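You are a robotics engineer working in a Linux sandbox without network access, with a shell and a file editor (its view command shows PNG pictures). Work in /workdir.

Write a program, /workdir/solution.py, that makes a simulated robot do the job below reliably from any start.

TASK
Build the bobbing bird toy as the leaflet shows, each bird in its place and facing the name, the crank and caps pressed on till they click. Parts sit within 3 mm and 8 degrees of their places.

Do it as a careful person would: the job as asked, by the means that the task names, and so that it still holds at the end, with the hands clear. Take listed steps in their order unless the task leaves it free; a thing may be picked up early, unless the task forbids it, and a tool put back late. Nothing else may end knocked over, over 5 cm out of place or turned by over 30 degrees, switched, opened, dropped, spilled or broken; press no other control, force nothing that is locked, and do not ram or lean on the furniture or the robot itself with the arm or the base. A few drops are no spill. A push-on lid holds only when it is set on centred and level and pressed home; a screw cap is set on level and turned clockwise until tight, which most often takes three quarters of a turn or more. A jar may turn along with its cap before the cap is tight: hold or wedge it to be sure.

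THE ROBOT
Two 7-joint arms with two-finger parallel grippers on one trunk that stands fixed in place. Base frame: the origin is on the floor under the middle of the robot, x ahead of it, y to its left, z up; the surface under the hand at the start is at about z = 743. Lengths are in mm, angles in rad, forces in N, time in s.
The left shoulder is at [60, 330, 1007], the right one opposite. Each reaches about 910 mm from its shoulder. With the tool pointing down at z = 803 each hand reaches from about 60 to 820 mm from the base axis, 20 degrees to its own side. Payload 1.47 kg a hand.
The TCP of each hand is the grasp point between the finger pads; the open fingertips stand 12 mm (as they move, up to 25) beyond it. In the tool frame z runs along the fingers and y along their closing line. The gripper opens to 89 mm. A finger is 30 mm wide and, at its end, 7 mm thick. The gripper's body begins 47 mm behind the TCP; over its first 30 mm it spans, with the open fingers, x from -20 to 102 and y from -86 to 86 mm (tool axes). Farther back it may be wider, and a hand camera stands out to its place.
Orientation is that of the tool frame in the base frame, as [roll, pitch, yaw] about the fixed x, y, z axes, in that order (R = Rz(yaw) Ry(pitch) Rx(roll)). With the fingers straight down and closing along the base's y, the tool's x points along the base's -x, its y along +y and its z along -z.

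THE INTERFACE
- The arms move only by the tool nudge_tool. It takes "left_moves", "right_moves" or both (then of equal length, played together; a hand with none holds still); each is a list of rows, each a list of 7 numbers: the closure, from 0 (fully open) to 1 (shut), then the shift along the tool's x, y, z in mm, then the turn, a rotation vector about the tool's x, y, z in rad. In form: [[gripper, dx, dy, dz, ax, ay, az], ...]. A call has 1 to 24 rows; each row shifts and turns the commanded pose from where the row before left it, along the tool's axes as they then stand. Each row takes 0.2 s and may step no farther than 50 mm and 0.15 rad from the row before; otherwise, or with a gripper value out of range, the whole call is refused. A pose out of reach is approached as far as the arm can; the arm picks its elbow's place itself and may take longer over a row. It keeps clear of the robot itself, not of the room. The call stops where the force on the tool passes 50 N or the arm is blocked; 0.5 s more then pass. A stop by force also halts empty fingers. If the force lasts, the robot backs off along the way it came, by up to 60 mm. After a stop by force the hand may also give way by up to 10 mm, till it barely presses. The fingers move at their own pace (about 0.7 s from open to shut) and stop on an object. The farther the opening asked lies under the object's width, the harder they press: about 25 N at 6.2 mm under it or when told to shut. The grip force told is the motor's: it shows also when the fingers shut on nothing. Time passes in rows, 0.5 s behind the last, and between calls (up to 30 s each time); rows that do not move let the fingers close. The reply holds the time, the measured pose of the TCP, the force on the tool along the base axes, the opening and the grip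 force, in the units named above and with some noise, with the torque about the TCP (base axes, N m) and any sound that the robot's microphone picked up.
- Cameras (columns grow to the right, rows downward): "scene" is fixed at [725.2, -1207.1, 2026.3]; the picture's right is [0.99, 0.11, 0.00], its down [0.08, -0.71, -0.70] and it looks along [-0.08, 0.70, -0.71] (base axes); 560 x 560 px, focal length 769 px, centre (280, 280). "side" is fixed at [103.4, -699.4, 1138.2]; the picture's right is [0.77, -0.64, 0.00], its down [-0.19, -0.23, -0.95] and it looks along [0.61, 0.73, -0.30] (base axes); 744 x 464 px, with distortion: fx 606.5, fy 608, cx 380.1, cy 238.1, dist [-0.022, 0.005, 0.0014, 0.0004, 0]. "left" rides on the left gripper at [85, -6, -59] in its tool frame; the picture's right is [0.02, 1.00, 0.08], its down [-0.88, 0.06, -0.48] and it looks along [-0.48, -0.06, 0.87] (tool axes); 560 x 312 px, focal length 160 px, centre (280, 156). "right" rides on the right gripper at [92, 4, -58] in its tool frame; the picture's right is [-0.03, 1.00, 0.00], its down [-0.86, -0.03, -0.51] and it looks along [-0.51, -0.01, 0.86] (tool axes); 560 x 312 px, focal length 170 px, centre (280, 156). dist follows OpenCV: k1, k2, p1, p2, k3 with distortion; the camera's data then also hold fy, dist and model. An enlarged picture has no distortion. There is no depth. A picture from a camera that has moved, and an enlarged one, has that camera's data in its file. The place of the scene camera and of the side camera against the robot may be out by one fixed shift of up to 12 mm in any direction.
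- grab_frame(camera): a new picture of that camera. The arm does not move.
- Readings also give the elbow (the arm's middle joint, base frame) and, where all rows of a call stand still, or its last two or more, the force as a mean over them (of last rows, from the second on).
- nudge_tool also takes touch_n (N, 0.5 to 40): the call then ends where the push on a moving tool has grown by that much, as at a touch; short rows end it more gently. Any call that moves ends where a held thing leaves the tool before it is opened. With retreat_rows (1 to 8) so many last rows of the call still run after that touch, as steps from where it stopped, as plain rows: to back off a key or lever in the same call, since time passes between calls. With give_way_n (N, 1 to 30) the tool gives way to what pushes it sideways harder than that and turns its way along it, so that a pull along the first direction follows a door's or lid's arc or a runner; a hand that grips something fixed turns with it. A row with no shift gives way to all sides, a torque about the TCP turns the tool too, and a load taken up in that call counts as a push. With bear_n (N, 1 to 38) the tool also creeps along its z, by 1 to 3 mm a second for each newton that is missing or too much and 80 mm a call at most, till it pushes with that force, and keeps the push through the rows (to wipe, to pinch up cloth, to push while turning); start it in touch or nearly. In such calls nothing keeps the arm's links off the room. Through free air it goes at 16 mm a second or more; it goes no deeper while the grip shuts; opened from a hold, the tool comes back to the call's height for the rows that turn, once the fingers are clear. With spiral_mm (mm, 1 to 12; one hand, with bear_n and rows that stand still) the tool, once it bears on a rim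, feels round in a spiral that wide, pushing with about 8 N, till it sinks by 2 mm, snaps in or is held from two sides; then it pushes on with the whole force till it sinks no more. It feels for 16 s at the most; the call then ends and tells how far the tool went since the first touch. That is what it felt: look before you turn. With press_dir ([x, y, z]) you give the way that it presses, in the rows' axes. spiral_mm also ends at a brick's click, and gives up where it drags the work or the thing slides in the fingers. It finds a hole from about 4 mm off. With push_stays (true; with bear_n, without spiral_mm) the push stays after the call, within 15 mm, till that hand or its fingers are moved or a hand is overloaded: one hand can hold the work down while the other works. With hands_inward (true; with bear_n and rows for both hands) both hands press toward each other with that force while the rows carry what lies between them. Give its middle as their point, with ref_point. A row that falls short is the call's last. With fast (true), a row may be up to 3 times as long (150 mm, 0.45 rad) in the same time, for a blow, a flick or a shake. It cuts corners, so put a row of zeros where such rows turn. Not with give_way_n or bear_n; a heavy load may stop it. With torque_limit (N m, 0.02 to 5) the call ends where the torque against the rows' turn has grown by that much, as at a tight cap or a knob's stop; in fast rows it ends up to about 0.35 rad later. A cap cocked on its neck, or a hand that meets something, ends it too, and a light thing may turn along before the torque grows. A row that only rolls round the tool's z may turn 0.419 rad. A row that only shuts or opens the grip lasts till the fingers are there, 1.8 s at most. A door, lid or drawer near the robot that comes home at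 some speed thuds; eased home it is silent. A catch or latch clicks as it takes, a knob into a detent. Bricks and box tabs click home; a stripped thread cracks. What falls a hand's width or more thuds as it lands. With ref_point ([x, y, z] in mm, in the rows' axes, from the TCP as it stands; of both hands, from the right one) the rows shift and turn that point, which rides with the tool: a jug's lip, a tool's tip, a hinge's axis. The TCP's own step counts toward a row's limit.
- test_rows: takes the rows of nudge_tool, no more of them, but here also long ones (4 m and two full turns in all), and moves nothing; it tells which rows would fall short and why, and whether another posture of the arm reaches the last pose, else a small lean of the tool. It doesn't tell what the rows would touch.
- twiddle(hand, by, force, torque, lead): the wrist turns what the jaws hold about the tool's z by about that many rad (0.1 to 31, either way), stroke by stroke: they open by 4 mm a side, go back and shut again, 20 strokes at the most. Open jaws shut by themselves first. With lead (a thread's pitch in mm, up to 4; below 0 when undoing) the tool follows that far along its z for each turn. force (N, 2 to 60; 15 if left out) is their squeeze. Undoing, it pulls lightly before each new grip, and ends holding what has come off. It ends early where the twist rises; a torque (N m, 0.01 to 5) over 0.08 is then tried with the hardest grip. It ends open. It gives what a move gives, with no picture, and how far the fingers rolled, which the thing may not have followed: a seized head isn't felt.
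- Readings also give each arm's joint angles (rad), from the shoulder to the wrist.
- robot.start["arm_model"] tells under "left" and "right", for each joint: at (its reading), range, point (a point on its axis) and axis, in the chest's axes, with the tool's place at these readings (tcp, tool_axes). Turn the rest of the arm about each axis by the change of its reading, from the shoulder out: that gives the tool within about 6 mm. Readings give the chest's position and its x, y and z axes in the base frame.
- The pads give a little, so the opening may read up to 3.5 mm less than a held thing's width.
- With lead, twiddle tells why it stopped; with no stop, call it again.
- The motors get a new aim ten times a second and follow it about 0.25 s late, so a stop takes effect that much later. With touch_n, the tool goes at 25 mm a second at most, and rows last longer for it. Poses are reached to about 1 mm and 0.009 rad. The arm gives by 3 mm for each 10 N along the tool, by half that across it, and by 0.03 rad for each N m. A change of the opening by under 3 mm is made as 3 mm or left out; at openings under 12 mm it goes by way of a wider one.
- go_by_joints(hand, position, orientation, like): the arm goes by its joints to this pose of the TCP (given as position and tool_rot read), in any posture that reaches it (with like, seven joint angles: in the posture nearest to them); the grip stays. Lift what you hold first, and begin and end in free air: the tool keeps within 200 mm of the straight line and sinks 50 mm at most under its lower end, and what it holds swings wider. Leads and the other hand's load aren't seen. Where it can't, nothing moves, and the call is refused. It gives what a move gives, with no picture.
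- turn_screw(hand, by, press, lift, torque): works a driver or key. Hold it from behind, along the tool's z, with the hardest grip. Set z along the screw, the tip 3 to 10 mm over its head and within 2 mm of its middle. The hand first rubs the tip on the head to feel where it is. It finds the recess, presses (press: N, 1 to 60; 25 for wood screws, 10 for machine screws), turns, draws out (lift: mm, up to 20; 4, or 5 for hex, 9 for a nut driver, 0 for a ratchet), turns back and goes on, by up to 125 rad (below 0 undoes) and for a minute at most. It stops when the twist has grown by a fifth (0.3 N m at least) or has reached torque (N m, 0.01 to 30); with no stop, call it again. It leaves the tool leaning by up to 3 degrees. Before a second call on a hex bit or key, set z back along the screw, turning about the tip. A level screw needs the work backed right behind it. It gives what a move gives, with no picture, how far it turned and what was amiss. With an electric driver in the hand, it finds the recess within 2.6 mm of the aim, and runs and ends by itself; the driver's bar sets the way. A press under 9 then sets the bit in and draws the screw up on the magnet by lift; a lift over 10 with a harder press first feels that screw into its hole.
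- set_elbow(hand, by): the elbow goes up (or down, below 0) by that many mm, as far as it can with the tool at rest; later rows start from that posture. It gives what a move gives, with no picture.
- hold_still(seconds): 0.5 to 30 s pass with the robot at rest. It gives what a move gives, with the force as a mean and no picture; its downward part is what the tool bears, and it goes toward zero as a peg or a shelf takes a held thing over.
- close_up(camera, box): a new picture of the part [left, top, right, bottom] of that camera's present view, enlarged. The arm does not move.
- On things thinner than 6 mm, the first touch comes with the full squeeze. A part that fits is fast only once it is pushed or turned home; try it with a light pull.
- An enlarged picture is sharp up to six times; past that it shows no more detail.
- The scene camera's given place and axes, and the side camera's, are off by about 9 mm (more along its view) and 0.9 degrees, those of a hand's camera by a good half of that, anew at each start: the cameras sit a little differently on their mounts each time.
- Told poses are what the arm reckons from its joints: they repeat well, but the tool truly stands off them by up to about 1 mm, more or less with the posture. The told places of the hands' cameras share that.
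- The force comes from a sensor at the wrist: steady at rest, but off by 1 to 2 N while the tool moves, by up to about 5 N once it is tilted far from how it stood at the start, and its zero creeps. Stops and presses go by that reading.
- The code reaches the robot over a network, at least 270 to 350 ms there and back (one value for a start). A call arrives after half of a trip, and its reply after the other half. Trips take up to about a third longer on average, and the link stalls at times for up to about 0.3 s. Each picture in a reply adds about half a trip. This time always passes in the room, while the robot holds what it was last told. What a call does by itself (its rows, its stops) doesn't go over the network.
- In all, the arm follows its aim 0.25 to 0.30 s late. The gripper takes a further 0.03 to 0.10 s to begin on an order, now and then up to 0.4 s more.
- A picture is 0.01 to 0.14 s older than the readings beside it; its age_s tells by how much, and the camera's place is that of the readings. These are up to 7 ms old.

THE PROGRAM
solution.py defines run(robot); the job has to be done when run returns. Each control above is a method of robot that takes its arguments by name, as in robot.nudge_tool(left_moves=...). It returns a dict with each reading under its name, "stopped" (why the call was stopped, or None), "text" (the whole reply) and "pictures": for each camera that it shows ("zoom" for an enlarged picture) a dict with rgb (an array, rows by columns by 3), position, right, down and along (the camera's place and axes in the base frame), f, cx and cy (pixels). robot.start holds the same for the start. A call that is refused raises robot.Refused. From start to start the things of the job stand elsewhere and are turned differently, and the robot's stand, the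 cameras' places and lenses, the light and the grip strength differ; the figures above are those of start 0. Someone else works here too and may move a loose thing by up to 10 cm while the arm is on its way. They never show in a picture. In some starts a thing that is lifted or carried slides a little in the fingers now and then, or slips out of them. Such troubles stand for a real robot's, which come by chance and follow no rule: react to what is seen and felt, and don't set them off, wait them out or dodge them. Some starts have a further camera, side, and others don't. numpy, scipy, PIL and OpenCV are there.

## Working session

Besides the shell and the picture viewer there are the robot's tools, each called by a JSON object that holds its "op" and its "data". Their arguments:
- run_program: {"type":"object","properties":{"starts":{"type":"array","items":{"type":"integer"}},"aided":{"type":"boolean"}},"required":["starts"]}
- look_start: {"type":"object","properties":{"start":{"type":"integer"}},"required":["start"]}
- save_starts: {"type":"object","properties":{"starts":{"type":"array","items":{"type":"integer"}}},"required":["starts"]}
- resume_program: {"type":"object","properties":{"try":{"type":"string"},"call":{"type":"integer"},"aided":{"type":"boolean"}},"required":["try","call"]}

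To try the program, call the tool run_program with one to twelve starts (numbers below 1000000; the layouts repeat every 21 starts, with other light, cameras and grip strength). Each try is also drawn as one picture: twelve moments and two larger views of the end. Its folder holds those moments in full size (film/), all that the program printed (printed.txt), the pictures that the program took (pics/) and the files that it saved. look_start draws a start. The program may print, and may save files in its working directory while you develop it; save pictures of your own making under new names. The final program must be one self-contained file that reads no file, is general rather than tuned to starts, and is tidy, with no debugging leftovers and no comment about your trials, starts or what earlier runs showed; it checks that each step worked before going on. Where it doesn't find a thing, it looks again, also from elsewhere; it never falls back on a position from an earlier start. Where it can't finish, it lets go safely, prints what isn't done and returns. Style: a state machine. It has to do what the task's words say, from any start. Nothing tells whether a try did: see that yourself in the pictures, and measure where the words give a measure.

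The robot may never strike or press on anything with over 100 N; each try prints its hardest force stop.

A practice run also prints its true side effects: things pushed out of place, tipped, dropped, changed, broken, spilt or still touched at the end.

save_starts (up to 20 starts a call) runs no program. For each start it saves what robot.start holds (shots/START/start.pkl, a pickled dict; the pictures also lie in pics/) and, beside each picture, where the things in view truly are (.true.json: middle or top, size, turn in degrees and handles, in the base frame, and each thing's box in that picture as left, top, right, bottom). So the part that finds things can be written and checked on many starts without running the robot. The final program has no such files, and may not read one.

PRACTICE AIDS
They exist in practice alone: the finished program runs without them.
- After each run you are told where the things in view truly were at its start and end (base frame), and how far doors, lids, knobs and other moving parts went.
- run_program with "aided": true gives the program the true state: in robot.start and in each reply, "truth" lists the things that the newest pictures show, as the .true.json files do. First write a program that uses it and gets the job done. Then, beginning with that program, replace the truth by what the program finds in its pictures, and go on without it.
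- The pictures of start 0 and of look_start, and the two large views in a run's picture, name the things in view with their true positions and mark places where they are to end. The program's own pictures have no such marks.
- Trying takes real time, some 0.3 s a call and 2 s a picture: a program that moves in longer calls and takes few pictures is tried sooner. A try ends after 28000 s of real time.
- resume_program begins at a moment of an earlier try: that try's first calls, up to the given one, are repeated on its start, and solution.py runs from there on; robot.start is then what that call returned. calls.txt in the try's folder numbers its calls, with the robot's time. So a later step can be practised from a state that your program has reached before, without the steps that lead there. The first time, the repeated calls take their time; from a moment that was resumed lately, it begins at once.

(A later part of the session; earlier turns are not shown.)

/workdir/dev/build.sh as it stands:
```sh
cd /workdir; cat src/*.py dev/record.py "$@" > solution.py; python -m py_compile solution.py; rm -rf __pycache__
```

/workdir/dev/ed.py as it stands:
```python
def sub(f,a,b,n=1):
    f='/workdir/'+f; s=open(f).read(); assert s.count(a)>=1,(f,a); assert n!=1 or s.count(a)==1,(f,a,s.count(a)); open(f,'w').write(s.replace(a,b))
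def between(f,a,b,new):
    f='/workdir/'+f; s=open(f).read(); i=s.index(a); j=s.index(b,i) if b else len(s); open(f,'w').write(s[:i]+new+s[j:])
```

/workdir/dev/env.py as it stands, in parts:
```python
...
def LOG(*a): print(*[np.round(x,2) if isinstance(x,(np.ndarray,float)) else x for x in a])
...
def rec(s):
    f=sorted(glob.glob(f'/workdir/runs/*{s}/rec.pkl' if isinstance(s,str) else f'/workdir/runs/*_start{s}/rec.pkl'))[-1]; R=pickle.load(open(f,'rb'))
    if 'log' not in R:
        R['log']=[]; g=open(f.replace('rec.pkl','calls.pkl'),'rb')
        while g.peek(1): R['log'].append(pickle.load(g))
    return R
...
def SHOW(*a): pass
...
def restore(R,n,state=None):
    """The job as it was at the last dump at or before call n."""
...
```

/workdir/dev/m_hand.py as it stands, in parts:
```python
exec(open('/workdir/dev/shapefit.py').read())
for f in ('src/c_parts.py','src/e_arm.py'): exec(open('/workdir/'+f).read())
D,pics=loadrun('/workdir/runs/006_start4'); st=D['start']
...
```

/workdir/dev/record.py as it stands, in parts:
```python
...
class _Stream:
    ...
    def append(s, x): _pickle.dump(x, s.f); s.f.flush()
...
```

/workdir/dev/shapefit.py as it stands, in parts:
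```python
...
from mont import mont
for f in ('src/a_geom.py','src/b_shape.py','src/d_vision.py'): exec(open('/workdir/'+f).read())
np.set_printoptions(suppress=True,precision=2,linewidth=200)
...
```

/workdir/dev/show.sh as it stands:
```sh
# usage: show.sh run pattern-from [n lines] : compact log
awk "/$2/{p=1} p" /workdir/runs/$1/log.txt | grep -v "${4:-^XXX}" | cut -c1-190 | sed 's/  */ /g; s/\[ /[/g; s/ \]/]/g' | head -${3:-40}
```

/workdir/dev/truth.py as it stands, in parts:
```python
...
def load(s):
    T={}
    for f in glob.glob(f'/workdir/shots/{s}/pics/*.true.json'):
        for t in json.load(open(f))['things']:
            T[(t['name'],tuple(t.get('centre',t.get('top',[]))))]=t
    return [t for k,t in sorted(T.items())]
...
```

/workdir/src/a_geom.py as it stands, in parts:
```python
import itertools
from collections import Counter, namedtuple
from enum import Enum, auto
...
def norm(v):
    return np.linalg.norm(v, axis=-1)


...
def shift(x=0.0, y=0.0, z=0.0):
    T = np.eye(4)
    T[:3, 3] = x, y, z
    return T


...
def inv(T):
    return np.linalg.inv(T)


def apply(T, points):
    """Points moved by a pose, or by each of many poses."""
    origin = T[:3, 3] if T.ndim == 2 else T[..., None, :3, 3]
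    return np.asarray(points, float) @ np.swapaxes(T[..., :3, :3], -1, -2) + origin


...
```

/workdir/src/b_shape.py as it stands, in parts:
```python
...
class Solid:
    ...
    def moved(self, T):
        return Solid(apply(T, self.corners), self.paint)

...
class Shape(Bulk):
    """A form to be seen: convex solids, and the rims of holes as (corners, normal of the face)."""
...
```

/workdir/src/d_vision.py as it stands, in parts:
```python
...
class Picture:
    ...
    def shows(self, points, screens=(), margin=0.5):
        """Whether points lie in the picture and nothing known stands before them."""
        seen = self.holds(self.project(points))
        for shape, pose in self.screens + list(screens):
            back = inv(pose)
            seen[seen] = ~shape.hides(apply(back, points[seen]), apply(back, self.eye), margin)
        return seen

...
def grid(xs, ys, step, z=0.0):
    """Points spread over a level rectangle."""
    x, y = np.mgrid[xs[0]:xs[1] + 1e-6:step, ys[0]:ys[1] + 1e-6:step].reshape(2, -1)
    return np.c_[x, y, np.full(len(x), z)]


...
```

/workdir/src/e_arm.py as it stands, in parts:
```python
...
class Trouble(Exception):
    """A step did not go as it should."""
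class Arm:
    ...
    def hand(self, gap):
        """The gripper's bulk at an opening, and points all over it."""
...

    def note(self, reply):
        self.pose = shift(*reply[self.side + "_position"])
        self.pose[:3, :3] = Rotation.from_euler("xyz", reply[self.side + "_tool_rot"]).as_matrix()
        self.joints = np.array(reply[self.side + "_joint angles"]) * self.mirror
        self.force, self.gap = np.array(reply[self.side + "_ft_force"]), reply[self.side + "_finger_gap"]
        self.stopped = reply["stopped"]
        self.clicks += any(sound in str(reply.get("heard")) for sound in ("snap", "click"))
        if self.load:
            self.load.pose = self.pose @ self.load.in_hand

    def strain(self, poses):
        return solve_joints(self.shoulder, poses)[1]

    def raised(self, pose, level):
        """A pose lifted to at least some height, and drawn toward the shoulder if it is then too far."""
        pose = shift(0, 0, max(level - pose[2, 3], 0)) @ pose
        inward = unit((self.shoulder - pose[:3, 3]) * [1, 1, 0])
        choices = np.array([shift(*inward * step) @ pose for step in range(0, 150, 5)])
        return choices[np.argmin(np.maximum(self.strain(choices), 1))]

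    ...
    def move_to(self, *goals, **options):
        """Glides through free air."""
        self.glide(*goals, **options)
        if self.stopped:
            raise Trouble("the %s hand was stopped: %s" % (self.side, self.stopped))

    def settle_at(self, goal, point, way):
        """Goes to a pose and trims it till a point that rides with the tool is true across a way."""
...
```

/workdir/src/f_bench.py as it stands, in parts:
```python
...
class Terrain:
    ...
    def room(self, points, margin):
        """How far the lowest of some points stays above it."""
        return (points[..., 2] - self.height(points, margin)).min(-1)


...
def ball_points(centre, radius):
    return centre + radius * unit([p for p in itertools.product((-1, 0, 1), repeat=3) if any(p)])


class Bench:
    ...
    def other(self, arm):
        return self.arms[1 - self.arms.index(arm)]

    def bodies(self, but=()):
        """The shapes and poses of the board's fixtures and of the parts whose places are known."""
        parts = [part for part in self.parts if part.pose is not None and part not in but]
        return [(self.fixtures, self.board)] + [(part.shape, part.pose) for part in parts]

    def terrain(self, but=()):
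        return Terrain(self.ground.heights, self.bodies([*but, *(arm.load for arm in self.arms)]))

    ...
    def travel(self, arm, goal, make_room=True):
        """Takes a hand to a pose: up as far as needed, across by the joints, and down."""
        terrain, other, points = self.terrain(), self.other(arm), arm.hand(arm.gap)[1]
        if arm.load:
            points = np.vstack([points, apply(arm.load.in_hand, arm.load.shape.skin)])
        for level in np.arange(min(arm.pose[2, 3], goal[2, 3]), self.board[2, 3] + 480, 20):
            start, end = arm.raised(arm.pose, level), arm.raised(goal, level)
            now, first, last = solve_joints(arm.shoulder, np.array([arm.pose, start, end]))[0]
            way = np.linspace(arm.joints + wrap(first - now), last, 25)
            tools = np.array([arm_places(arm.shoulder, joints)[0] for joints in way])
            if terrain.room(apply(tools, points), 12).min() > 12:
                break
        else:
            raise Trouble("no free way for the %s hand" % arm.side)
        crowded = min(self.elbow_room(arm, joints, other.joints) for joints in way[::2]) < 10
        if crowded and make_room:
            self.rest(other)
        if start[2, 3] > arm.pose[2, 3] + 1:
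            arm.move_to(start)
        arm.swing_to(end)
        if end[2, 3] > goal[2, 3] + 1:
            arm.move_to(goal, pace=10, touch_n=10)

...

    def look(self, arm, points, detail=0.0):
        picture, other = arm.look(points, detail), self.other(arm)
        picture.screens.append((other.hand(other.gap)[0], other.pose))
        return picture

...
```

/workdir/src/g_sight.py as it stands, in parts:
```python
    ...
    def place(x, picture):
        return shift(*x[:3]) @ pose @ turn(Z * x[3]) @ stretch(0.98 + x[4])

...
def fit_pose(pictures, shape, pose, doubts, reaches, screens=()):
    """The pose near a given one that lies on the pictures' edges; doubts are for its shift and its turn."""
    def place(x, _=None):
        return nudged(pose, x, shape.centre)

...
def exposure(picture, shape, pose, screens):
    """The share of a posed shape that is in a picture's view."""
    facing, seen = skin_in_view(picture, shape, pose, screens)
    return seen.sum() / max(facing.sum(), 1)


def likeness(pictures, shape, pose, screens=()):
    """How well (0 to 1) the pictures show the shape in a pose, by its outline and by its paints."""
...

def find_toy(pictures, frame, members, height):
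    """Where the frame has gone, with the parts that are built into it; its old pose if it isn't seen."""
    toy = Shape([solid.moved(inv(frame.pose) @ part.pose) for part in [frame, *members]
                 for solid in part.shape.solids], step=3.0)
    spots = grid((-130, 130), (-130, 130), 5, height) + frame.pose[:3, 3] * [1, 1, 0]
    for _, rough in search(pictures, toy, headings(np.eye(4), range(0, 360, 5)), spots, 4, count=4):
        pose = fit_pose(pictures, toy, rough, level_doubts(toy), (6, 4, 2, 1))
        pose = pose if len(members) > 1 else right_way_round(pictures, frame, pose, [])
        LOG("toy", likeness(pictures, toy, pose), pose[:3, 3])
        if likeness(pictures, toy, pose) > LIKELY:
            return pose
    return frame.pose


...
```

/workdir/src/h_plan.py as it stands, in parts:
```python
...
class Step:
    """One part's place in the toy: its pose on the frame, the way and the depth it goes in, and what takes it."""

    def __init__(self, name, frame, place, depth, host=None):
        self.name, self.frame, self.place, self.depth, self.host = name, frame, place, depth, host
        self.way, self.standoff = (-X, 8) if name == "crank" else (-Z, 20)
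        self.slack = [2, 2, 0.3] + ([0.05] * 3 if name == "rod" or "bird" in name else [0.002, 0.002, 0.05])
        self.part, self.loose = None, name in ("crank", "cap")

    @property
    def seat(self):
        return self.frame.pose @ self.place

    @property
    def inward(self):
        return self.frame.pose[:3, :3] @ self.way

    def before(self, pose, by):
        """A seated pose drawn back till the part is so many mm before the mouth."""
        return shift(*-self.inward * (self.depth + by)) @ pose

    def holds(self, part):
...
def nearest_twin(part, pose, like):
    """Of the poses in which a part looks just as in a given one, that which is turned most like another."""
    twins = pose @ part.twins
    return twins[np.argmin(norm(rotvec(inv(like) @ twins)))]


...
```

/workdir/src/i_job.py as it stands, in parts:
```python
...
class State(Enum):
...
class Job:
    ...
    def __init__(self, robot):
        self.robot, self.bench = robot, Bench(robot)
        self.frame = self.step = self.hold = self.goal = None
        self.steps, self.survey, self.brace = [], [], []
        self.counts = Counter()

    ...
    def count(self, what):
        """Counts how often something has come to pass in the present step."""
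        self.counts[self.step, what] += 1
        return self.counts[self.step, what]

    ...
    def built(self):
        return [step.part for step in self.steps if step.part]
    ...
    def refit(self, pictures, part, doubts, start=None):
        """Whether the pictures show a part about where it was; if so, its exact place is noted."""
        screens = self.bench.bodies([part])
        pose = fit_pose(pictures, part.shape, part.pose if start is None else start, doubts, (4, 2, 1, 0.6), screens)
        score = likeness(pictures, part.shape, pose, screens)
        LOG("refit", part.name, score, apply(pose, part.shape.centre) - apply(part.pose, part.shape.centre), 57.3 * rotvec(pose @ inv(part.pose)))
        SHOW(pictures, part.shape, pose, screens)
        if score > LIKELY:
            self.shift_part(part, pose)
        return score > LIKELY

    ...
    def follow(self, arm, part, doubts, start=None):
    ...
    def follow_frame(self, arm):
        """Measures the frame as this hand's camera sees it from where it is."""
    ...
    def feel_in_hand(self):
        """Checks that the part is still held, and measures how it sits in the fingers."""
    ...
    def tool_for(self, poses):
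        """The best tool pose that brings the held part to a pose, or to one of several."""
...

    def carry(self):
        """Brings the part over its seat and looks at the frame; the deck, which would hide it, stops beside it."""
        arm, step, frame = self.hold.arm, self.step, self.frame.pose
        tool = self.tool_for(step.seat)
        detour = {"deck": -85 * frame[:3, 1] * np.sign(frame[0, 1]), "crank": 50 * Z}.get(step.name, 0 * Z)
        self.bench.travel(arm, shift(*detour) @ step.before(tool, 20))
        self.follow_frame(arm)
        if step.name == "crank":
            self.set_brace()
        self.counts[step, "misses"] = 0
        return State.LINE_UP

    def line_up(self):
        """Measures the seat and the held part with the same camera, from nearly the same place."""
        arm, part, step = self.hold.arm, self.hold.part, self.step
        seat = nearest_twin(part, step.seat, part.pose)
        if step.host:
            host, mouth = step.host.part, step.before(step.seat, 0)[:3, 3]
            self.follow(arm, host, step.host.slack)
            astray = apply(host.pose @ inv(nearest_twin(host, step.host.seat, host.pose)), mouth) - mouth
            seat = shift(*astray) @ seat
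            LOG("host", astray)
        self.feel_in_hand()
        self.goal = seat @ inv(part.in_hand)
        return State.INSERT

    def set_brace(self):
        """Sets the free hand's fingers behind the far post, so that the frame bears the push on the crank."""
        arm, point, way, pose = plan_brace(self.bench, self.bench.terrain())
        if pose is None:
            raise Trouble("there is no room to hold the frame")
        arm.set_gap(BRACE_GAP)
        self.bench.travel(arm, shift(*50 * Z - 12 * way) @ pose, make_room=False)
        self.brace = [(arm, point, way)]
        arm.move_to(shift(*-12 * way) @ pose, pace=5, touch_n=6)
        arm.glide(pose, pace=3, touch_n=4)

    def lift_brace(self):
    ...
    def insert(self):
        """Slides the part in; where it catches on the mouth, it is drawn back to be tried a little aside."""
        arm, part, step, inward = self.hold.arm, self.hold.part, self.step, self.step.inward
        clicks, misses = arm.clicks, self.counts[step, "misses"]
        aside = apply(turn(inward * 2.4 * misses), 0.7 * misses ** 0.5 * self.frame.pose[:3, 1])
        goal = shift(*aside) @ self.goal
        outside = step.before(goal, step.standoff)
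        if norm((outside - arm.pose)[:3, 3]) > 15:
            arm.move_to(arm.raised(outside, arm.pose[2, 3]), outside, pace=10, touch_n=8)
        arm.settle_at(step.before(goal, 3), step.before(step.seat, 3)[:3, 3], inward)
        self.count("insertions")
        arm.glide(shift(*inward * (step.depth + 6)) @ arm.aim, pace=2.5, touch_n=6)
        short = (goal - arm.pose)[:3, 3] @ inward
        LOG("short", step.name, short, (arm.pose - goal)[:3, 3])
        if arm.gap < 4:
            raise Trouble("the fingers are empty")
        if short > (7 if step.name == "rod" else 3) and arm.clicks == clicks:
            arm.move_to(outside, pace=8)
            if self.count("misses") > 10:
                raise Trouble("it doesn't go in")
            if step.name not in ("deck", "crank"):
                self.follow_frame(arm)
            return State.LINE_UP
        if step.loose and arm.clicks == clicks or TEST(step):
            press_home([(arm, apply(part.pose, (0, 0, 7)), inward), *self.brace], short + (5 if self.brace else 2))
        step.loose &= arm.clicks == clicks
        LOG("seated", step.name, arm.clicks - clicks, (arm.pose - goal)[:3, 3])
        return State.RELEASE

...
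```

```bash
cd /workdir && cat > /tmp/x/e2.py <<'EOF'
exec(open('/workdir/dev/ed.py').read())
sub('src/a_geom.py',"import itertools\n","import copy\nimport itertools\n")
f='src/e_arm.py'
sub(f,'''    def note(self, reply):''','''    def outer_points(self):
        """Points all over the gripper as it is now and over what it holds, in the tool's axes."""
        held = [apply(self.load.in_hand, self.load.shape.skin)] if self.load else []
        return np.vstack([self.hand(self.gap)[1], *held])

    def view_from(self, tool):
        """A stand-in for the picture from a tool pose, to tell what would be in view."""
        view = copy.copy(self.lens)
        view.pose, view.screens = tool @ self.mount, [(self.hand(self.gap)[0], tool)]
        if self.load:
            view.screens.append((self.load.shape, tool @ self.load.in_hand))
        return view

    def note(self, reply):''')
f='src/f_bench.py'
sub(f,'''        terrain, other, points = self.terrain(), self.other(arm), arm.hand(arm.gap)[1]
        if arm.load:
            points = np.vstack([points, apply(arm.load.in_hand, arm.load.shape.skin)])
''','''        terrain, other, points = self.terrain(), self.other(arm), arm.outer_points()
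''')
sub(f,'''    def look(self, arm, points, detail=0.0):''','''    def vantage(self, arm, tool, parts, points):
        """A tool pose beside a given one, from which neither hand nor load hides some parts and points."""
        tools = np.array([shift(*aside) @ tool for aside in grid((-90, 90), (-90, 90), 30)])
        free = self.terrain().room(apply(tools, arm.outer_points()), 8) > 12
        tools = [tool, *tools[free & (arm.strain(tools) <= max(arm.strain(tool), 1))]]

        def worth(pose):
            view = arm.view_from(pose)
            shares = [exposure(view, part.shape, part.pose, self.bodies([part, arm.load])) for part in parts]
            shares.append(view.shows(points, self.bodies([*parts, arm.load])).mean() ** 2)
            return np.sum(np.sqrt(shares)) - norm((pose - tool)[:3, 3]) / 200

        return max(tools, key=worth)

    def look(self, arm, points, detail=0.0):''')
f='src/g_sight.py'
sub(f,'''def find_toy(pictures, frame, members, height):
    """Where the frame has gone, with the parts that are built into it; its old pose if it isn't seen."""
    toy = Shape([solid.moved(inv(frame.pose) @ part.pose) for part in [frame, *members]
                 for solid in part.shape.solids], step=3.0)
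''','''def joined(part, members):
    """The shape of a part together with others that are built into it."""
    solids = [solid.moved(inv(part.pose) @ member.pose) for member in members for solid in member.shape.solids]
    return Shape(part.shape.solids + solids, step=3.0) if members else part.shape


def find_toy(pictures, frame, members, height):
    """Where the frame has gone, with the parts that are built into it; its old pose if it isn't seen."""
    toy = joined(frame, members)
''')
f='src/i_job.py'
sub(f,'''        screens = self.bench.bodies([part])
        pose = fit_pose(pictures, part.shape, part.pose if start is None else start, doubts, (4, 2, 1, 0.6), screens)
        score = likeness(pictures, part.shape, pose, screens)
''','''        members = [member for member in self.built() if member.kind == "deck" and part is self.frame]
        shape, screens = joined(part, members), self.bench.bodies([part, *members])
        pose = fit_pose(pictures, shape, part.pose if start is None else start, doubts, (4, 2, 1, 0.6), screens)
        score = likeness(pictures, shape, pose, screens)
''')
sub(f,"        SHOW(pictures, part.shape, pose, screens)\n","        SHOW(pictures, shape, pose, screens)\n")
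between(f,'    def carry(self):','    def set_brace(self):','''    def carry(self):
        """Brings the part to a place over its seat from which the camera sees that seat."""
        bench, arm, step = self.bench, self.hold.arm, self.step
        self.lookout = step.before(self.tool_for(step.seat), 20)
        if step.name == "crank":
            self.lookout = shift(0, 0, 50) @ self.lookout
        else:
            hosts = [step.host.part] if step.host else []
            self.lookout = bench.vantage(arm, self.lookout, [self.frame, *hosts], ball_points(step.mouth, 7))
        LOG("vantage", (self.lookout - step.before(self.tool_for(step.seat), 20))[:3, 3])
        bench.travel(arm, self.lookout)
        if step.name == "crank":
            self.follow_frame(arm)
            self.set_brace()
        self.counts[step, "misses"] = 0
        return State.LINE_UP

    def line_up(self):
        """Measures the seat and the held part with the same camera, from the same place."""
        bench, arm, part, step, frame = self.bench, self.hold.arm, self.hold.part, self.step, self.frame
        self.feel_in_hand()
        self.follow_frame(arm)
        astray = np.zeros(3)
        if step.host:
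            host = step.host.part
            self.follow(arm, host, step.host.slack)
            astray = apply(host.pose @ inv(nearest_twin(host, step.host.seat, host.pose)), step.mouth) - step.mouth
        elif step.name == "cap":
            pin = bench.look(arm, ball_points(step.mouth, 15))
            pose = fit_pose([pin], frame.shape, frame.pose, [1, 1] + [1e-5] * 4, (1.5, 1, 0.5), bench.bodies([frame]))
            SHOW([pin], frame.shape, pose, bench.bodies([frame]))
            astray = (pose - frame.pose)[:3, 3]
        LOG("host", astray)
        self.goal = shift(*astray) @ nearest_twin(part, step.seat, part.pose) @ inv(part.in_hand)
        return State.INSERT

''')
sub(f,"self.frame = self.step = self.hold = self.goal = None","self.frame = self.step = self.hold = self.lookout = self.goal = None")
sub(f,'''        if norm((outside - arm.pose)[:3, 3]) > 15:
            arm.move_to(arm.raised(outside, arm.pose[2, 3]), outside, pace=10, touch_n=8)
        arm.settle_at(step.before(goal, 3), step.before(step.seat, 3)[:3, 3], inward)
''','''        above = arm.raised(outside, self.lookout[2, 3])
        if norm((outside - arm.pose)[:3, 3]) > 5:
            arm.move_to(above, outside, pace=10, touch_n=8)
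        arm.settle_at(step.before(goal, 3), step.mouth - 3 * inward, inward)
''')
sub(f,'''            arm.move_to(outside, pace=8)
            if self.count("misses") > 10:
                raise Trouble("it doesn't go in")
            if step.name not in ("deck", "crank"):
                self.follow_frame(arm)
''','''            arm.move_to(outside, above, self.lookout, pace=8)
            if self.count("misses") > 10:
                raise Trouble("it doesn't go in")
''')
sub(f,'''LOG("short", step.name, short, (arm.pose - goal)[:3, 3])''','''LOG("short", step.name, short, (arm.pose - goal)[:3, 3], "MISS", misses, arm.side, "tool", (apply(arm.pose @ inv(self.goal), step.seat[:3, 3]) - step.seat[:3, 3]) @ goal[:3, :3], "base", apply(arm.pose @ inv(self.goal), step.seat[:3, 3]) - step.seat[:3, 3], "x", goal[:3, 0], "F", arm.force)''')
sub(f,"short + (5 if self.brace else 2))","short + (3 if self.brace else 2))")
sub('src/h_plan.py','''    def before(self, pose, by):''','''    @property
    def mouth(self):
        return self.before(self.seat, 0)[:3, 3]

    def before(self, pose, by):''')
EOF
python /tmp/x/e2.py; cat > /tmp/x/t10.py <<'EOF'
exec(open('/workdir/dev/env.py').read())
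for r in ('011_start28','011_start31'):
    R=rec(r)
    for n,st in R['keep']:
        if st!='CARRY': continue
        job=restore(R,n,'CARRY'); b=job.bench; arm=job.hold.arm; step=job.step
        t=time.time()
        try: base=step.before(job.tool_for(step.seat),20)
        except Trouble as e: print(e); continue
        hosts=[step.host.part] if step.host else []
        v=b.vantage(arm,base,[job.frame,*hosts],ball_points(step.mouth,7)); t=time.time()-t
        def ex(p):
            view=arm.view_from(p); return np.array([exposure(view,q.shape,q.pose,b.bodies([q,arm.load])) for q in [job.frame,*hosts]]+[view.shows(ball_points(step.mouth,7),b.bodies([job.frame,*hosts,arm.load])).mean()])
        print(n,step.name,(v-base)[:3,3],ex(base),ex(v),'%.1f'%t)
t=time.time(); joined(job.frame,[b.parts[1]]); print(time.time()-t)
EOF
python /tmp/x/t10.py
```

```text
109 camshaft [60.  0.  0.] [0.42 0.  ] [0.9 1. ] 0.3
129 crank [0. 0. 0.] [0.27 0.69] [0.27 0.69] 0.2
180 deck [-60. -30.   0.] [0.02 0.  ] [0.28 1.  ] 0.3
198 cap [0. 0. 0.] [0.24 1.  ] [0.24 1.  ] 0.3
244 cap [0. 0. 0.] [0.44 1.  ] [0.44 1.  ] 0.3
265 rod [0. 0. 0.] [0.39 0.93 1.  ] [0.39 0.93 1.  ] 0.5
292 rod [0. 0. 0.] [0.32 0.91 0.92] [0.32 0.91 0.92] 0.6
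312 rod [0. 0. 0.] [0.31 0.87 0.92] [0.31 0.87 0.92] 0.5
348 rod [0. 0. 0.] [0.48 0.86 1.  ] [0.48 0.86 1.  ] 0.5
371 red bird [ 0. 60.  0.] [0.13 0.   0.  ] [0.15 1.   1.  ] 0.4
410 red bird [ 0. 60.  0.] [0.23 0.   0.  ] [0.23 1.   1.  ] 0.4
450 red bird [0. 0. 0.] [0.54 0.65 1.  ] [0.54 0.65 1.  ] 0.4
469 white bird [0. 0. 0.] [0.44 0.58 0.96] [0.44 0.58 0.96] 0.3
496 green bird [-30.   0.   0.] [0.27 0.   0.  ] [0.18 1.   1.  ] 0.3
536 green bird [0. 0. 0.] [0.44 0.57 0.96] [0.44 0.57 0.96] 0.3
61 camshaft [-60.   0.   0.] [0.37 0.  ] [0.81 1.  ] 0.3
84 camshaft [30. 60.  0.] [0.38 0.04] [0.84 1.  ] 0.2
104 crank [0. 0. 0.] [0.27 0.69] [0.27 0.69] 0.2
153 deck [60.  0.  0.] [0.09 0.  ] [0.35 1.  ] 0.3
173 cap [-60.   0.   0.] [0.25 0.92] [0.53 1.  ] 0.3
201 cap [ 0. 30.  0.] [0.32 0.77] [0.26 1.  ] 0.3
222 rod [0. 0. 0.] [0.38 0.93 1.  ] [0.38 0.93 1.  ] 0.6
254 rod [0. 0. 0.] [0.36 0.89 1.  ] [0.36 0.89 1.  ] 0.5
272 rod [-60.   0.   0.] [0.07 0.42 1.  ] [0.22 0.8  1.  ] 0.4
293 red bird [0. 0. 0.] [0.6  0.65 1.  ] [0.6  0.65 1.  ] 0.4
334 white bird [  0. -30.   0.] [0.28 0.16 0.08] [0.26 0.92 1.  ] 0.4
368 green bird [30. 30.  0.] [0.36 0.58 0.77] [0.24 1.   1.  ] 0.3
0.03391432762145996
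```

```bash
cd /workdir && python - <<'EOF'
exec(open('/workdir/dev/ed.py').read())
f='src/i_job.py'
sub(f,'''            self.lookout = bench.vantage(arm, self.lookout, [self.frame, *hosts], ball_points(step.mouth, 7))
''','''            mouths = [cap.mouth for cap in self.steps if cap.name == "cap"] if step.name == "deck" else [step.mouth]
            points = np.vstack([ball_points(mouth, 7) for mouth in mouths])
            self.lookout = bench.vantage(arm, self.lookout, [self.frame, *hosts], points)
''')
EOF
sh dev/build.sh
```

```text
(no output)
```

{"op": "run_program", "data": {"starts": [0,1,12,14,23,26]}}

```text
start 0: the program ran to its end; ended at 1249 s after 696 calls; force stops 0; side effects: none; picture: runs/012_start0/film.png
truly, at the start (base frame, mm): toy frame middle [616.0, -107.0, 803.0], turned 90.0 degrees; camshaft middle [755.0, -81.0, 778.0], turned 176.0 degrees; guide deck middle [535.0, 124.0, 763.0], turned -136.0 degrees; push rod middle [762.0, 205.0, 783.0], turned 79.0 degrees; whittled bird middle [608.0, -396.0, 778.0], turned 91.0 degrees; push rod middle [734.0, 162.0, 783.0], turned 8.0 degrees; whittled bird middle [730.0, -225.0, 778.0], turned -49.0 degrees; push rod middle [731.0, 120.0, 783.0], turned -117.0 degrees; whittled bird middle [741.0, -288.0, 778.0], turned 88.0 degrees; acorn cap middle [764.0, 287.0, 751.0], turned -1.0 degrees; acorn cap middle [637.0, 88.0, 764.0], turned 161.0 degrees; crank disc middle [586.0, -270.0, 773.0], turned -4.0 degrees; bobbing bird toy project board middle [670.0, -71.0, 761.0], turned -94.0 degrees
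truly, at the end (base frame, mm): toy frame middle [652.0, -122.0, 803.0], turned 81.0 degrees; camshaft middle [652.0, -119.0, 799.0], turned -9.0 degrees; guide deck middle [653.0, -123.0, 832.0], turned 81.0 degrees; push rod middle [653.0, -122.0, 843.0], turned 81.0 degrees; whittled bird middle [645.0, -169.0, 886.0], turned 81.0 degrees; push rod middle [646.0, -170.0, 844.0], turned 81.0 degrees; whittled bird middle [652.0, -122.0, 885.0], turned 81.0 degrees; push rod middle [660.0, -75.0, 839.0], turned -99.0 degrees; whittled bird middle [660.0, -75.0, 881.0], turned 81.0 degrees; acorn cap middle [646.0, -39.0, 850.0], turned 142.0 degrees; acorn cap middle [621.0, -199.0, 850.0], turned 132.0 degrees; crank disc middle [668.0, -17.0, 798.0], turned -9.0 degrees; duster middle [553.0, -506.0, 762.0], its own corners [[639.0, -515.0, 743.0], [522.0, -568.0, 744.0], [559.0, -458.0, 743.0], [617.0, -498.0, 781.0]], 18% lying open
camshaft: the frame isn't where it should be
camshaft: it isn't seen in the fingers
camshaft: the frame isn't where it should be
camshaft: the frame isn't where it should be
camshaft: it can't be put there as it now sits in the fingers
crank: the crank isn't where it should be
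rod: it doesn't go in
The toy is built.
sim 1249 s, real 1538 s, cpu 117 s, calls 696, peak 278 MB

start 1: the program ran to its end; ended at 690 s after 362 calls; force stops 0; side effects: none; picture: runs/012_start1/film.png
truly, at the start (base frame, mm): toy frame middle [652.0, 106.0, 789.0], turned -52.0 degrees; camshaft middle [752.0, 155.0, 765.0], turned -170.0 degrees; guide deck middle [450.0, 310.0, 748.0], turned -142.0 degrees; push rod middle [691.0, 425.0, 770.0], turned 100.0 degrees; whittled bird middle [810.0, 94.0, 766.0], turned 178.0 degrees; push rod middle [678.0, 362.0, 770.0], turned -74.0 degrees; whittled bird middle [828.0, -201.0, 755.0], turned -25.0 degrees; push rod middle [707.0, 305.0, 770.0], turned 8.0 degrees; whittled bird middle [723.0, -173.0, 766.0], turned 137.0 degrees; acorn cap middle [611.0, 499.0, 741.0], turned 136.0 degrees; acorn cap middle [630.0, 254.0, 752.0], turned 149.0 degrees; crank disc middle [638.0, -63.0, 761.0], turned 10.0 degrees; bobbing bird toy project board middle [669.0, 144.0, 749.0], turned -80.0 degrees; duster middle [670.0, -305.0, 751.0], its own corners [[756.0, -293.0, 732.0], [655.0, -372.0, 732.0], [663.0, -257.0, 732.0], [730.0, -281.0, 769.0]], 18% lying open
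truly, at the end (base frame, mm): toy frame middle [535.0, 18.0, 788.0], turned -53.0 degrees; camshaft middle [655.0, 148.0, 758.0], turned -135.0 degrees; guide deck middle [450.0, 310.0, 748.0], turned -142.0 degrees; push rod middle [691.0, 425.0, 770.0], turned 100.0 degrees; whittled bird middle [810.0, 94.0, 766.0], turned 178.0 degrees; push rod middle [678.0, 362.0, 770.0], turned -74.0 degrees; whittled bird middle [828.0, -201.0, 755.0], turned -25.0 degrees; push rod middle [707.0, 305.0, 770.0], turned 8.0 degrees; whittled bird middle [723.0, -173.0, 766.0], turned 137.0 degrees; acorn cap middle [611.0, 499.0, 741.0], turned 136.0 degrees; acorn cap middle [630.0, 254.0, 752.0], turned 149.0 degrees; crank disc middle [638.0, -63.0, 761.0], turned 10.0 degrees; duster middle [670.0, -305.0, 751.0], its own corners [[756.0, -293.0, 732.0], [655.0, -372.0, 732.0], [663.0, -257.0, 732.0], [730.0, -281.0, 769.0]], 18% lying open
camshaft: the frame isn't where it should be
camshaft: the frame isn't where it should be
camshaft: the frame isn't where it should be
camshaft: the frame isn't where it should be
camshaft: the frame isn't where it should be
camshaft: the frame isn't where it should be
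camshaft: the frame isn't where it should be
camshaft: the frame isn't where it should be
camshaft: the frame isn't where it should be
Not done: camshaft, crank, deck, cap, cap, rod, rod, rod, red bird, white bird, green bird
sim 690 s, real 911 s, cpu 111 s, calls 362, peak 243 MB

start 12: the program ran to its end; ended at 790 s after 436 calls; force stops 0; side effects: none; picture: runs/012_start12/film.png
truly, at the start (base frame, mm): toy frame middle [653.0, 11.0, 811.0], turned 91.0 degrees; camshaft middle [761.0, -79.0, 786.0], turned -178.0 degrees; guide deck middle [528.0, 97.0, 770.0], turned 71.0 degrees; push rod middle [735.0, 211.0, 791.0], turned 6.0 degrees; whittled bird middle [634.0, -395.0, 786.0], turned -56.0 degrees; push rod middle [737.0, 163.0, 791.0], turned 6.0 degrees; whittled bird middle [770.0, -374.0, 786.0], turned 126.0 degrees; push rod middle [739.0, 114.0, 791.0], turned 97.0 degrees; whittled bird middle [682.0, -318.0, 786.0], turned 44.0 degrees; acorn cap middle [688.0, 203.0, 771.0], turned -170.0 degrees; acorn cap middle [820.0, 7.0, 771.0], turned 59.0 degrees; crank disc middle [611.0, -291.0, 781.0], turned 2.0 degrees; bobbing bird toy project board middle [673.0, -79.0, 768.0], turned -88.0 degrees
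truly, at the end (base frame, mm): toy frame middle [698.0, -10.0, 811.0], turned 84.0 degrees; camshaft middle [699.0, -7.0, 807.0], turned -6.0 degrees; guide deck middle [699.0, -9.0, 841.0], turned 84.0 degrees; push rod middle [735.0, 211.0, 791.0], turned 6.0 degrees; whittled bird middle [634.0, -395.0, 786.0], turned -56.0 degrees; push rod middle [737.0, 163.0, 791.0], turned 6.0 degrees; whittled bird middle [770.0, -374.0, 786.0], turned 126.0 degrees; push rod middle [622.0, 218.0, 791.0], turned 165.0 degrees; whittled bird middle [682.0, -318.0, 786.0], turned 44.0 degrees; acorn cap middle [670.0, -90.0, 859.0], turned -153.0 degrees; acorn cap middle [820.0, 7.0, 771.0], turned 59.0 degrees; crank disc middle [711.0, 98.0, 806.0], turned 174.0 degrees; duster middle [619.0, -535.0, 769.0], its own corners [[707.0, -536.0, 750.0], [595.0, -599.0, 750.0], [621.0, -486.0, 750.0], [683.0, -520.0, 788.0]], 18% lying open
camshaft: the frame isn't where it should be
camshaft: the frame isn't where it should be
camshaft: it can't be put there as it now sits in the fingers
cap: no hand can take the cap where it lies
cap: no hand can take the cap where it lies
cap: no hand can take the cap where it lies
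cap: no hand can take the cap where it lies
cap: no hand can take the cap where it lies
cap: no hand can take the cap where it lies
cap: no hand can take the cap where it lies
cap: no hand can take the cap where it lies
cap: no hand can take the cap where it lies
Not done: cap, rod, rod, rod, red bird, white bird, green bird
sim 790 s, real 1009 s, cpu 114 s, calls 436, peak 286 MB

start 14: the program ran to its end; ended at 628 s after 337 calls; force stops 0; side effects: none; picture: runs/012_start14/film.png
truly, at the start (base frame, mm): toy frame middle [574.0, -25.0, 789.0], turned -102.0 degrees; camshaft middle [710.0, -39.0, 765.0], turned -178.0 degrees; guide deck middle [452.0, 27.0, 746.0], turned -87.0 degrees; push rod middle [667.0, 228.0, 770.0], turned -4.0 degrees; whittled bird middle [665.0, -330.0, 765.0], turned -14.0 degrees; push rod middle [689.0, 196.0, 770.0], turned -180.0 degrees; whittled bird middle [734.0, -335.0, 765.0], turned 146.0 degrees; push rod middle [690.0, 149.0, 770.0], turned 94.0 degrees; whittled bird middle [615.0, -212.0, 765.0], turned -161.0 degrees; acorn cap middle [752.0, 203.0, 751.0], turned -9.0 degrees; acorn cap middle [659.0, -44.0, 751.0], turned 155.0 degrees; crank disc middle [563.0, -243.0, 761.0], turned 2.0 degrees; bobbing bird toy project board middle [625.0, -38.0, 748.0], turned -88.0 degrees
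truly, at the end (base frame, mm): toy frame middle [523.0, -18.0, 789.0], turned -102.0 degrees; camshaft middle [371.0, -294.0, 746.0], turned 177.0 degrees; guide deck middle [447.0, 28.0, 745.0], turned -91.0 degrees; push rod middle [667.0, 228.0, 770.0], turned -4.0 degrees; whittled bird middle [664.0, -330.0, 765.0], turned -14.0 degrees; push rod middle [688.0, 196.0, 770.0], turned -180.0 degrees; whittled bird middle [734.0, -335.0, 765.0], turned 146.0 degrees; push rod middle [690.0, 149.0, 770.0], turned 94.0 degrees; whittled bird middle [614.0, -212.0, 765.0], turned -161.0 degrees; acorn cap middle [752.0, 203.0, 751.0], turned -9.0 degrees; acorn cap middle [659.0, -44.0, 751.0], turned 155.0 degrees; crank disc middle [563.0, -243.0, 760.0], turned 2.0 degrees; duster middle [549.0, -486.0, 748.0], its own corners [[637.0, -489.0, 731.0], [524.0, -551.0, 731.0], [550.0, -438.0, 731.0], [614.0, -474.0, 764.0]], 18% lying open
camshaft: the frame isn't where it should be
camshaft: the frame isn't where it should be
camshaft: the frame isn't where it should be
camshaft: the frame isn't where it should be
camshaft: the frame isn't where it should be
camshaft: the frame isn't where it should be
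camshaft: the frame isn't where it should be
camshaft: the frame isn't where it should be
camshaft: the frame isn't where it should be
clearing the hands: the right arm: it found no way there; nothing moved
Not done: camshaft, crank, deck, cap, cap, rod, rod, rod, red bird, white bird, green bird
sim 627 s, real 917 s, cpu 97 s, calls 337, peak 260 MB

start 23: the program ran to its end; ended at 736 s after 392 calls; force stops 0; side effects: none; picture: runs/012_start23/film.png
truly, at the start (base frame, mm): toy frame middle [589.0, 37.0, 799.0], turned -78.0 degrees; camshaft middle [704.0, 40.0, 774.0], turned -178.0 degrees; guide deck middle [497.0, 258.0, 759.0], turned -52.0 degrees; push rod middle [678.0, 328.0, 779.0], turned -90.0 degrees; whittled bird middle [711.0, -212.0, 774.0], turned 53.0 degrees; push rod middle [680.0, 280.0, 779.0], turned -81.0 degrees; whittled bird middle [640.0, -266.0, 774.0], turned -177.0 degrees; push rod middle [658.0, 244.0, 779.0], turned -155.0 degrees; whittled bird middle [589.0, -118.0, 774.0], turned -69.0 degrees; acorn cap middle [679.0, 407.0, 748.0], turned -30.0 degrees; acorn cap middle [759.0, 139.0, 760.0], turned -9.0 degrees; crank disc middle [555.0, -169.0, 770.0], turned 3.0 degrees; bobbing bird toy project board middle [616.0, 41.0, 757.0], turned -88.0 degrees; duster middle [557.0, -404.0, 758.0], its own corners [[644.0, -404.0, 739.0], [533.0, -469.0, 739.0], [557.0, -356.0, 739.0], [620.0, -388.0, 777.0]], 18% lying open
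truly, at the end (base frame, mm): toy frame middle [464.0, 19.0, 798.0], turned -80.0 degrees; camshaft middle [638.0, 43.0, 767.0], turned -165.0 degrees; guide deck middle [497.0, 258.0, 759.0], turned -52.0 degrees; push rod middle [678.0, 328.0, 779.0], turned -90.0 degrees; whittled bird middle [711.0, -212.0, 774.0], turned 53.0 degrees; push rod middle [680.0, 280.0, 779.0], turned -81.0 degrees; whittled bird middle [640.0, -266.0, 774.0], turned -177.0 degrees; push rod middle [658.0, 244.0, 779.0], turned -155.0 degrees; whittled bird middle [589.0, -118.0, 774.0], turned -69.0 degrees; acorn cap middle [679.0, 407.0, 748.0], turned -30.0 degrees; acorn cap middle [759.0, 139.0, 760.0], turned -9.0 degrees; crank disc middle [555.0, -169.0, 770.0], turned 3.0 degrees; duster middle [557.0, -404.0, 758.0], its own corners [[644.0, -404.0, 739.0], [533.0, -469.0, 739.0], [557.0, -356.0, 739.0], [620.0, -388.0, 777.0]], 18% lying open
camshaft: the frame isn't where it should be
camshaft: the frame isn't where it should be
camshaft: the frame isn't where it should be
camshaft: the frame isn't where it should be
camshaft: the frame isn't where it should be
camshaft: the frame isn't where it should be
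camshaft: the frame isn't where it should be
camshaft: the frame isn't where it should be
camshaft: the frame isn't where it should be
Not done: camshaft, crank, deck, cap, cap, rod, rod, rod, red bird, white bird, green bird
sim 736 s, real 932 s, cpu 111 s, calls 392, peak 268 MB

start 26: the program ran to its end; ended at 672 s after 388 calls; force stops 0; side effects: none; picture: runs/012_start26/film.png
truly, at the start (base frame, mm): toy frame middle [588.0, -88.0, 802.0], turned -97.0 degrees; camshaft middle [721.0, -81.0, 776.0], turned 179.0 degrees; guide deck middle [482.0, 144.0, 760.0], turned -78.0 degrees; push rod middle [691.0, 223.0, 781.0], turned -164.0 degrees; whittled bird middle [769.0, -318.0, 776.0], turned -164.0 degrees; push rod middle [711.0, 168.0, 781.0], turned 95.0 degrees; whittled bird middle [651.0, -382.0, 776.0], turned -42.0 degrees; push rod middle [710.0, 118.0, 781.0], turned 89.0 degrees; whittled bird middle [653.0, -265.0, 776.0], turned 54.0 degrees; acorn cap middle [650.0, 226.0, 761.0], turned -28.0 degrees; acorn cap middle [785.0, -11.0, 761.0], turned 157.0 degrees; crank disc middle [555.0, -287.0, 771.0], turned -1.0 degrees; bobbing bird toy project board middle [631.0, -75.0, 758.0], turned -91.0 degrees
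truly, at the end (base frame, mm): toy frame middle [587.0, -89.0, 802.0], turned -97.0 degrees; camshaft middle [586.0, -93.0, 798.0], turned 172.0 degrees; guide deck middle [587.0, -90.0, 832.0], turned -97.0 degrees; push rod middle [594.0, -40.0, 846.0], turned 173.0 degrees; whittled bird middle [598.0, -40.0, 889.0], turned -97.0 degrees; push rod middle [588.0, -89.0, 841.0], turned 83.0 degrees; whittled bird middle [592.0, -90.0, 885.0], turned -97.0 degrees; push rod middle [581.0, -139.0, 841.0], turned 83.0 degrees; whittled bird middle [586.0, -140.0, 885.0], turned -98.0 degrees; acorn cap middle [617.0, -8.0, 851.0], turned -55.0 degrees; acorn cap middle [596.0, -176.0, 851.0], turned 122.0 degrees; crank disc middle [572.0, -200.0, 797.0], turned 172.0 degrees; duster middle [544.0, -515.0, 759.0], its own corners [[631.0, -520.0, 740.0], [517.0, -579.0, 740.0], [547.0, -467.0, 740.0], [609.0, -504.0, 776.0]], 18% lying open
The toy is built.
sim 672 s, real 922 s, cpu 82 s, calls 388, peak 283 MB
```

```bash
cd /workdir && sh dev/show.sh 012_start23 '== CARRY' 24; echo; grep -v '^  ' runs/012_start0/log.txt | awk '/hold camshaft/{p=1} /hold deck/{p=0} p' | grep -v '== \|refit \(rod\|cap\|deck\|.* bird\)' | sed 's/  */ /g; s/\[ /[/g; s/ \]/]/g' | cut -c1-200 | head -90
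```

```text
[63] == CARRY
[63] vantage [60. 0. 0.]
 [64] 131s go_by l [646.2, 40.5, 859.4] F[-0.3, 0.1, 0.0] gap 30.4 
[64] == LINE_UP
[65] in hand camshaft 0.86 0.07 [-0.03 -0.01 -0.] [-0.14 0.01 0.02]
[66] refit frame 0.91 [-0.44 -0.16 0.07] [-0.07 -0.05 0.04]
[66] host [0. 0. 0.]
[66] == INSERT
 [67] 136s nudge l [585.5, 39.5, 858.8] F[0.5, 0.6, 0.0] gap 30.4 {'touch_n': 8} 
 [68] 137s nudge l [592.7, 40.4, 853.2] F[5.3, 2.1, 11.2] gap 30.4 
[68] settle [-6.84 -0.57 -0.] [3.04 16.01 -2.53]
 [69] 138s nudge l [588.7, 39.6, 855.0] F[6.2, 1.8, 13.3] gap 30.4 
[69] settle [-2.91 0.23 -0.] [3.01 21.02 -3.48]
 [70] 139s nudge l [585.7, 39.2, 856.1] F[6.4, 0.9, 14.1] gap 30.4 
[70] settle [0.06 0.65 -0.] [4.57 23.35 -3.87]
 [71] 141s nudge l [589.3, 40.1, 853.7] F[0.7, 0.6, 0.3] gap 30.8 {'touch_n': 6} {'stopped': 'stopped in row 5 (left hand): the force on the tool changed by as much as was asked; the c', 's
[71] AIM LOST [-11.01 -0.59 -11.58]
[71] short camshaft 45.69 [3.19 0.36 45.69] MISS 0 left tool [-8.89 3.47 -44.96] base [3.61 0.26 45.81] x [-0.2 0.96 -0.18] F [0.7 0.6 0.3]
 [72] 144s nudge l [647.1, 39.6, 859.4] F[-0.3, 0.0, -0.2] gap 30.8 
[72] == LINE_UP
[73] in hand camshaft 0.86 0.47 [-0.03 0.1 -0.7] [0.63 1.3 0.15]
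[74] refit frame 0.86 [-3.57 -1.25 -0.] [-0.02 -0.02 -0.51]
[74] host [0. 0. 0.]
[74] == INSERT

[58] hold camshaft 1.35 right [0.97 -0.07 0.21 0.21 -0.02 -0.98 749.07 -76.6 790.09] False
[61] refit camshaft 0.85 [-0.01 0.07 -0.] [0. -0. -0.07]
[62] grasp [-0.29 0.47 0.11]
[65] in hand camshaft 0.81 0.02 [0.28 0.22 0.08] [-0.36 0.08 0.04]
[65] vantage [-60. 30. 0.]
[69] in hand camshaft 0.82 0.02 [-0.01 0.1 0.04] [-0.41 0.04 -0.01]
[70] refit frame 0.9 [-0.26 0.19 0.15] [-0.07 0.02 -0.04]
[70] host [0. 0. 0.]
[72] settle [0. 0.91 -0.] [0.87 0.99 0.15]
[73] settle [0. 0.81 -0.] [0.87 0.99 0.15]
[74] settle [-0.02 0.6 -0.] [0.89 2.99 1.15]
[75] short camshaft 34.74 [0.5 1.86 34.74] MISS 0 right tool [-1.93 7.99 -33.77] base [0.58 1.89 34.7] x [-0.01 -1. -0.] F [-1.2 0.1 0.4]
[77] in hand camshaft 0.71 0.02 [3.27 0.04 -11.55] [0.73 1.97 0.14]
[78] refit frame 0.23 [-0.52 0.56 -1.25] [0.07 -0.02 -0.91]
[78] TROUBLE the frame isn't where it should be
[91] refit frame 0.25 [-0.55 -1.54 -0.] [0. -0. -0.25]
[91] toy 0.93 [623.17 -108.05 754.34]
[91] refit crank 0.95 [-0.07 -1.34 -1.92] [-0.05 1.39 -0.56]
[91] vantage [-60. 0. 0.]
[94] in hand camshaft 0.79 0.02 [-0.49 0.13 -2.22] [-0.6 -2.13 -0.03]
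[95] refit frame 0.87 [-0.44 -0.2 0.41] [-0.11 0.04 0.1]
[95] host [0. 0. 0.]
[97] settle [-1.24 -0.13 0.] [1.05 6.59 -1.53]
[98] settle [-0.25 -0.32 0.] [1.06 8.59 -3.54]
[99] short camshaft 18.44 [-2.33 0.42 18.44] MISS 0 right tool [-0.36 6.84 -17.28] base [-2.33 0.42 18.44] x [-0.01 -1. 0.] F [-0.6 0.8 0.]
[101] in hand camshaft 0.23 -8.68 [6.77 -0.21 10.8] [-0.65 25.8 0.58]
[101] TROUBLE it isn't seen in the fingers
[114] refit frame 0.93 [2.12 -0.03 -0.] [0. 0. -0.17]
[114] refit crank 0.94 [-0.2 0.03 0.24] [0.25 -1.29 0.02]
[130] refit frame 0.89 [-0.31 -0.09 -0.] [0. 0. 0.14]
[130] refit camshaft 0.39 [1.84 -1.65 -5.83] [-7.37 0.96 1.25]
[130] refit crank 0.84 [-0.94 -0.25 -0.] [-0. 0. -2.33]
[130] found camshaft 0.85 [750.33 -77.72 769.28] [-0.63 0.64 -0.45] [0.69 0.72 0.05]
[130] hold camshaft 2.15 right [-0.7 0.69 -0.2 0.18 -0.11 -0.98 746.69 -80.66 786.66] False
[133] refit camshaft 0.86 [0.18 0.42 0.] [-0. -0. -0.01]
[134] grasp [0.13 0.25 0.19]
[137] in hand camshaft 0.83 0.42 [0.19 0.39 -0.91] [0.22 -0.12 0.02]
[137] vantage [-60. 30. 0.]
[141] in hand camshaft 0.82 0.42 [0.02 0.07 -0.07] [0.4 -0.01 -0.01]
[142] refit frame 0.9 [0.3 0.32 -0.36] [0. 0.05 -0.11]
[142] host [0. 0. 0.]
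[144] settle [-0.72 -0.66 0.] [-1.99 3.5 1.02]
[145] settle [0.48 -0.36 -0.] [-1.99 3.5 1.02]
[146] settle [0.18 0.64 -0.] [-1.99 3.5 1.02]
[147] short camshaft 32.82 [0.02 -0.92 32.83] MISS 0 right tool [0.97 8.79 -31.59] base [0.07 -0.84 32.8] x [-0.01 -1. 0.] F [-0.3 0.5 0.4]
[149] in hand camshaft 0.81 0.42 [0. 0.01 -0.06] [0.35 -0.77 -0.17]
[150] refit frame 0.08 [0.09 0.33 -0.21] [0.11 -0.09 -0.51]
[150] TROUBLE the frame isn't where it should be
[163] refit frame 0.12 [0.27 -0.06 -0.] [-0. 0. 0.19]
[163] toy 0.9 [645.67 -127.24 754.34]
[163] refit crank 0.92 [1.17 0.05 -1.09] [-0.6 -4.31 2.49]
[163] vantage [-60. 30. 0.]
[166] in hand camshaft 0.83 0.42 [-0. 0.04 -0.07] [-0.08 -0.1 0.03]
[167] refit frame 0.89 [-0.24 -0.02 0.29] [-0.1 0.1 -0.]
[167] host [0. 0. 0.]
[169] settle [0.16 -0.37 0.] [-1.81 5.39 2.33]
[170] AIM LOST [-0.58 -0.64 -9.99]
[170] short camshaft 43.76 [0.63 0.7 43.75] MISS 0 right tool [0.04 11.5 -42.22] base [0.66 0.74 43.74] x [-0.12 -0.99 0.02] F [-1.7 -0.3 1.8]
[172] in hand camshaft 0.84 0.42 [0.15 0.05 -3.28] [1.34 0.22 0.32]
[173] refit frame 0.2 [-0.64 1.24 -0.39] [0.11 -0.09 0.7]
[173] TROUBLE the frame isn't where it should be
[186] refit frame 0.92 [5.66 1.14 -0.] [0. 0. -1.05]
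[186] refit crank 0.93 [-0.14 0.63 1.26] [-0.06 -0.53 -0.24]
[186] TROUBLE it can't be put there as it now sits in the fingers
[198] refit frame 0.89 [0.04 -0.18 -0.] [0. -0. -0.04]
[198] refit crank 0.88 [-0.24 -0.12 -0.] [0. -0. 0.21]
[214] refit camshaft 0.13 [0.58 1.46 3.27] [-0. 1.5 -0.13]
[214] refit crank 0.84 [3.42 1.01 0.21] [0.77 10.65 0.27]
[214] found camshaft 0.84 [545.65 -335.07 770.63] [-0.54 0.6 -0.59] [0.71 0.7 0.05]
[214] hold camshaft 3.88 right [-0.69 0.72 -0.11 0.11 -0.04 -0.99 543.56 -339.48 784.82] [0.14 0.99 -0. 651.13 -126.31 797.76]
[217] refit camshaft 0.83 [-0.05 0.11 -0.] [-0. 0. -0.05]
[218] grasp [0.73 -0.39 -0.42]
[221] in hand camshaft 0.82 0.42 [-0.11 0.36 -0.03] [1.06 0.34 0.13]
[225] in hand camshaft 0.82 0.42 [-0. 0.04 -0.01] [0.93 0.03 -0.04]
[230] refit camshaft 0.81 [-0.06 1.1 -0.] [0. -0. -0.2]
[230] hold crank 3.82 right [0.99 -0.06 -0.1 -0.1 0.01 -0.99 591.38 -262.18 792.11] [0.97 -0.26 0. 551.25 2.21 773.33]
[235] refit crank 0.98 [-0.26 -0.82 0.] [0. 0. 0.34]
[236] grasp [-0.96 0.5 -0.27]
[239] in hand crank 0.89 -0.07 [0.72 0.29 0.1] [-0.45 2.14 -0.26]
[243] in hand crank 0.95 -0.07 [0.35 0.01 -0.22] [0.04 -0.41 0.22]
[248] refit crank 0.96 [0.81 4.45 -0.] [-0. -0. 0.17]
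[248] hold crank 1.11 left [-0.26 -0.97 -0. -0.17 0.04 -0.98 569.95 1.89 785.55] False
[252] refit crank 0.45 [1.62 -0.67 -0.] [0. 0. -0.37]
[252] TROUBLE the crank isn't where it should be
[264] refit frame 0.91 [-0.03 0.62 -0.] [0. -0. -0.08]
[264] refit crank 0.89 [0.88 -0.26 -2.41] [-15.32 4.41 -0.12]
[264] hold crank 1.98 left [-0.25 -0.93 0.27 -0.08 -0.26 -0.96 571.1 7.27 790.3] False
[267] refit crank 0.66 [-1.32 -0.08 0.] [-0. -0. 1.26]
[268] grasp [0.24 0.01 -0.63]
[271] in hand crank 0.9 -0.07 [0.72 0.17 -0.67] [0.24 0.15 0.73]
```

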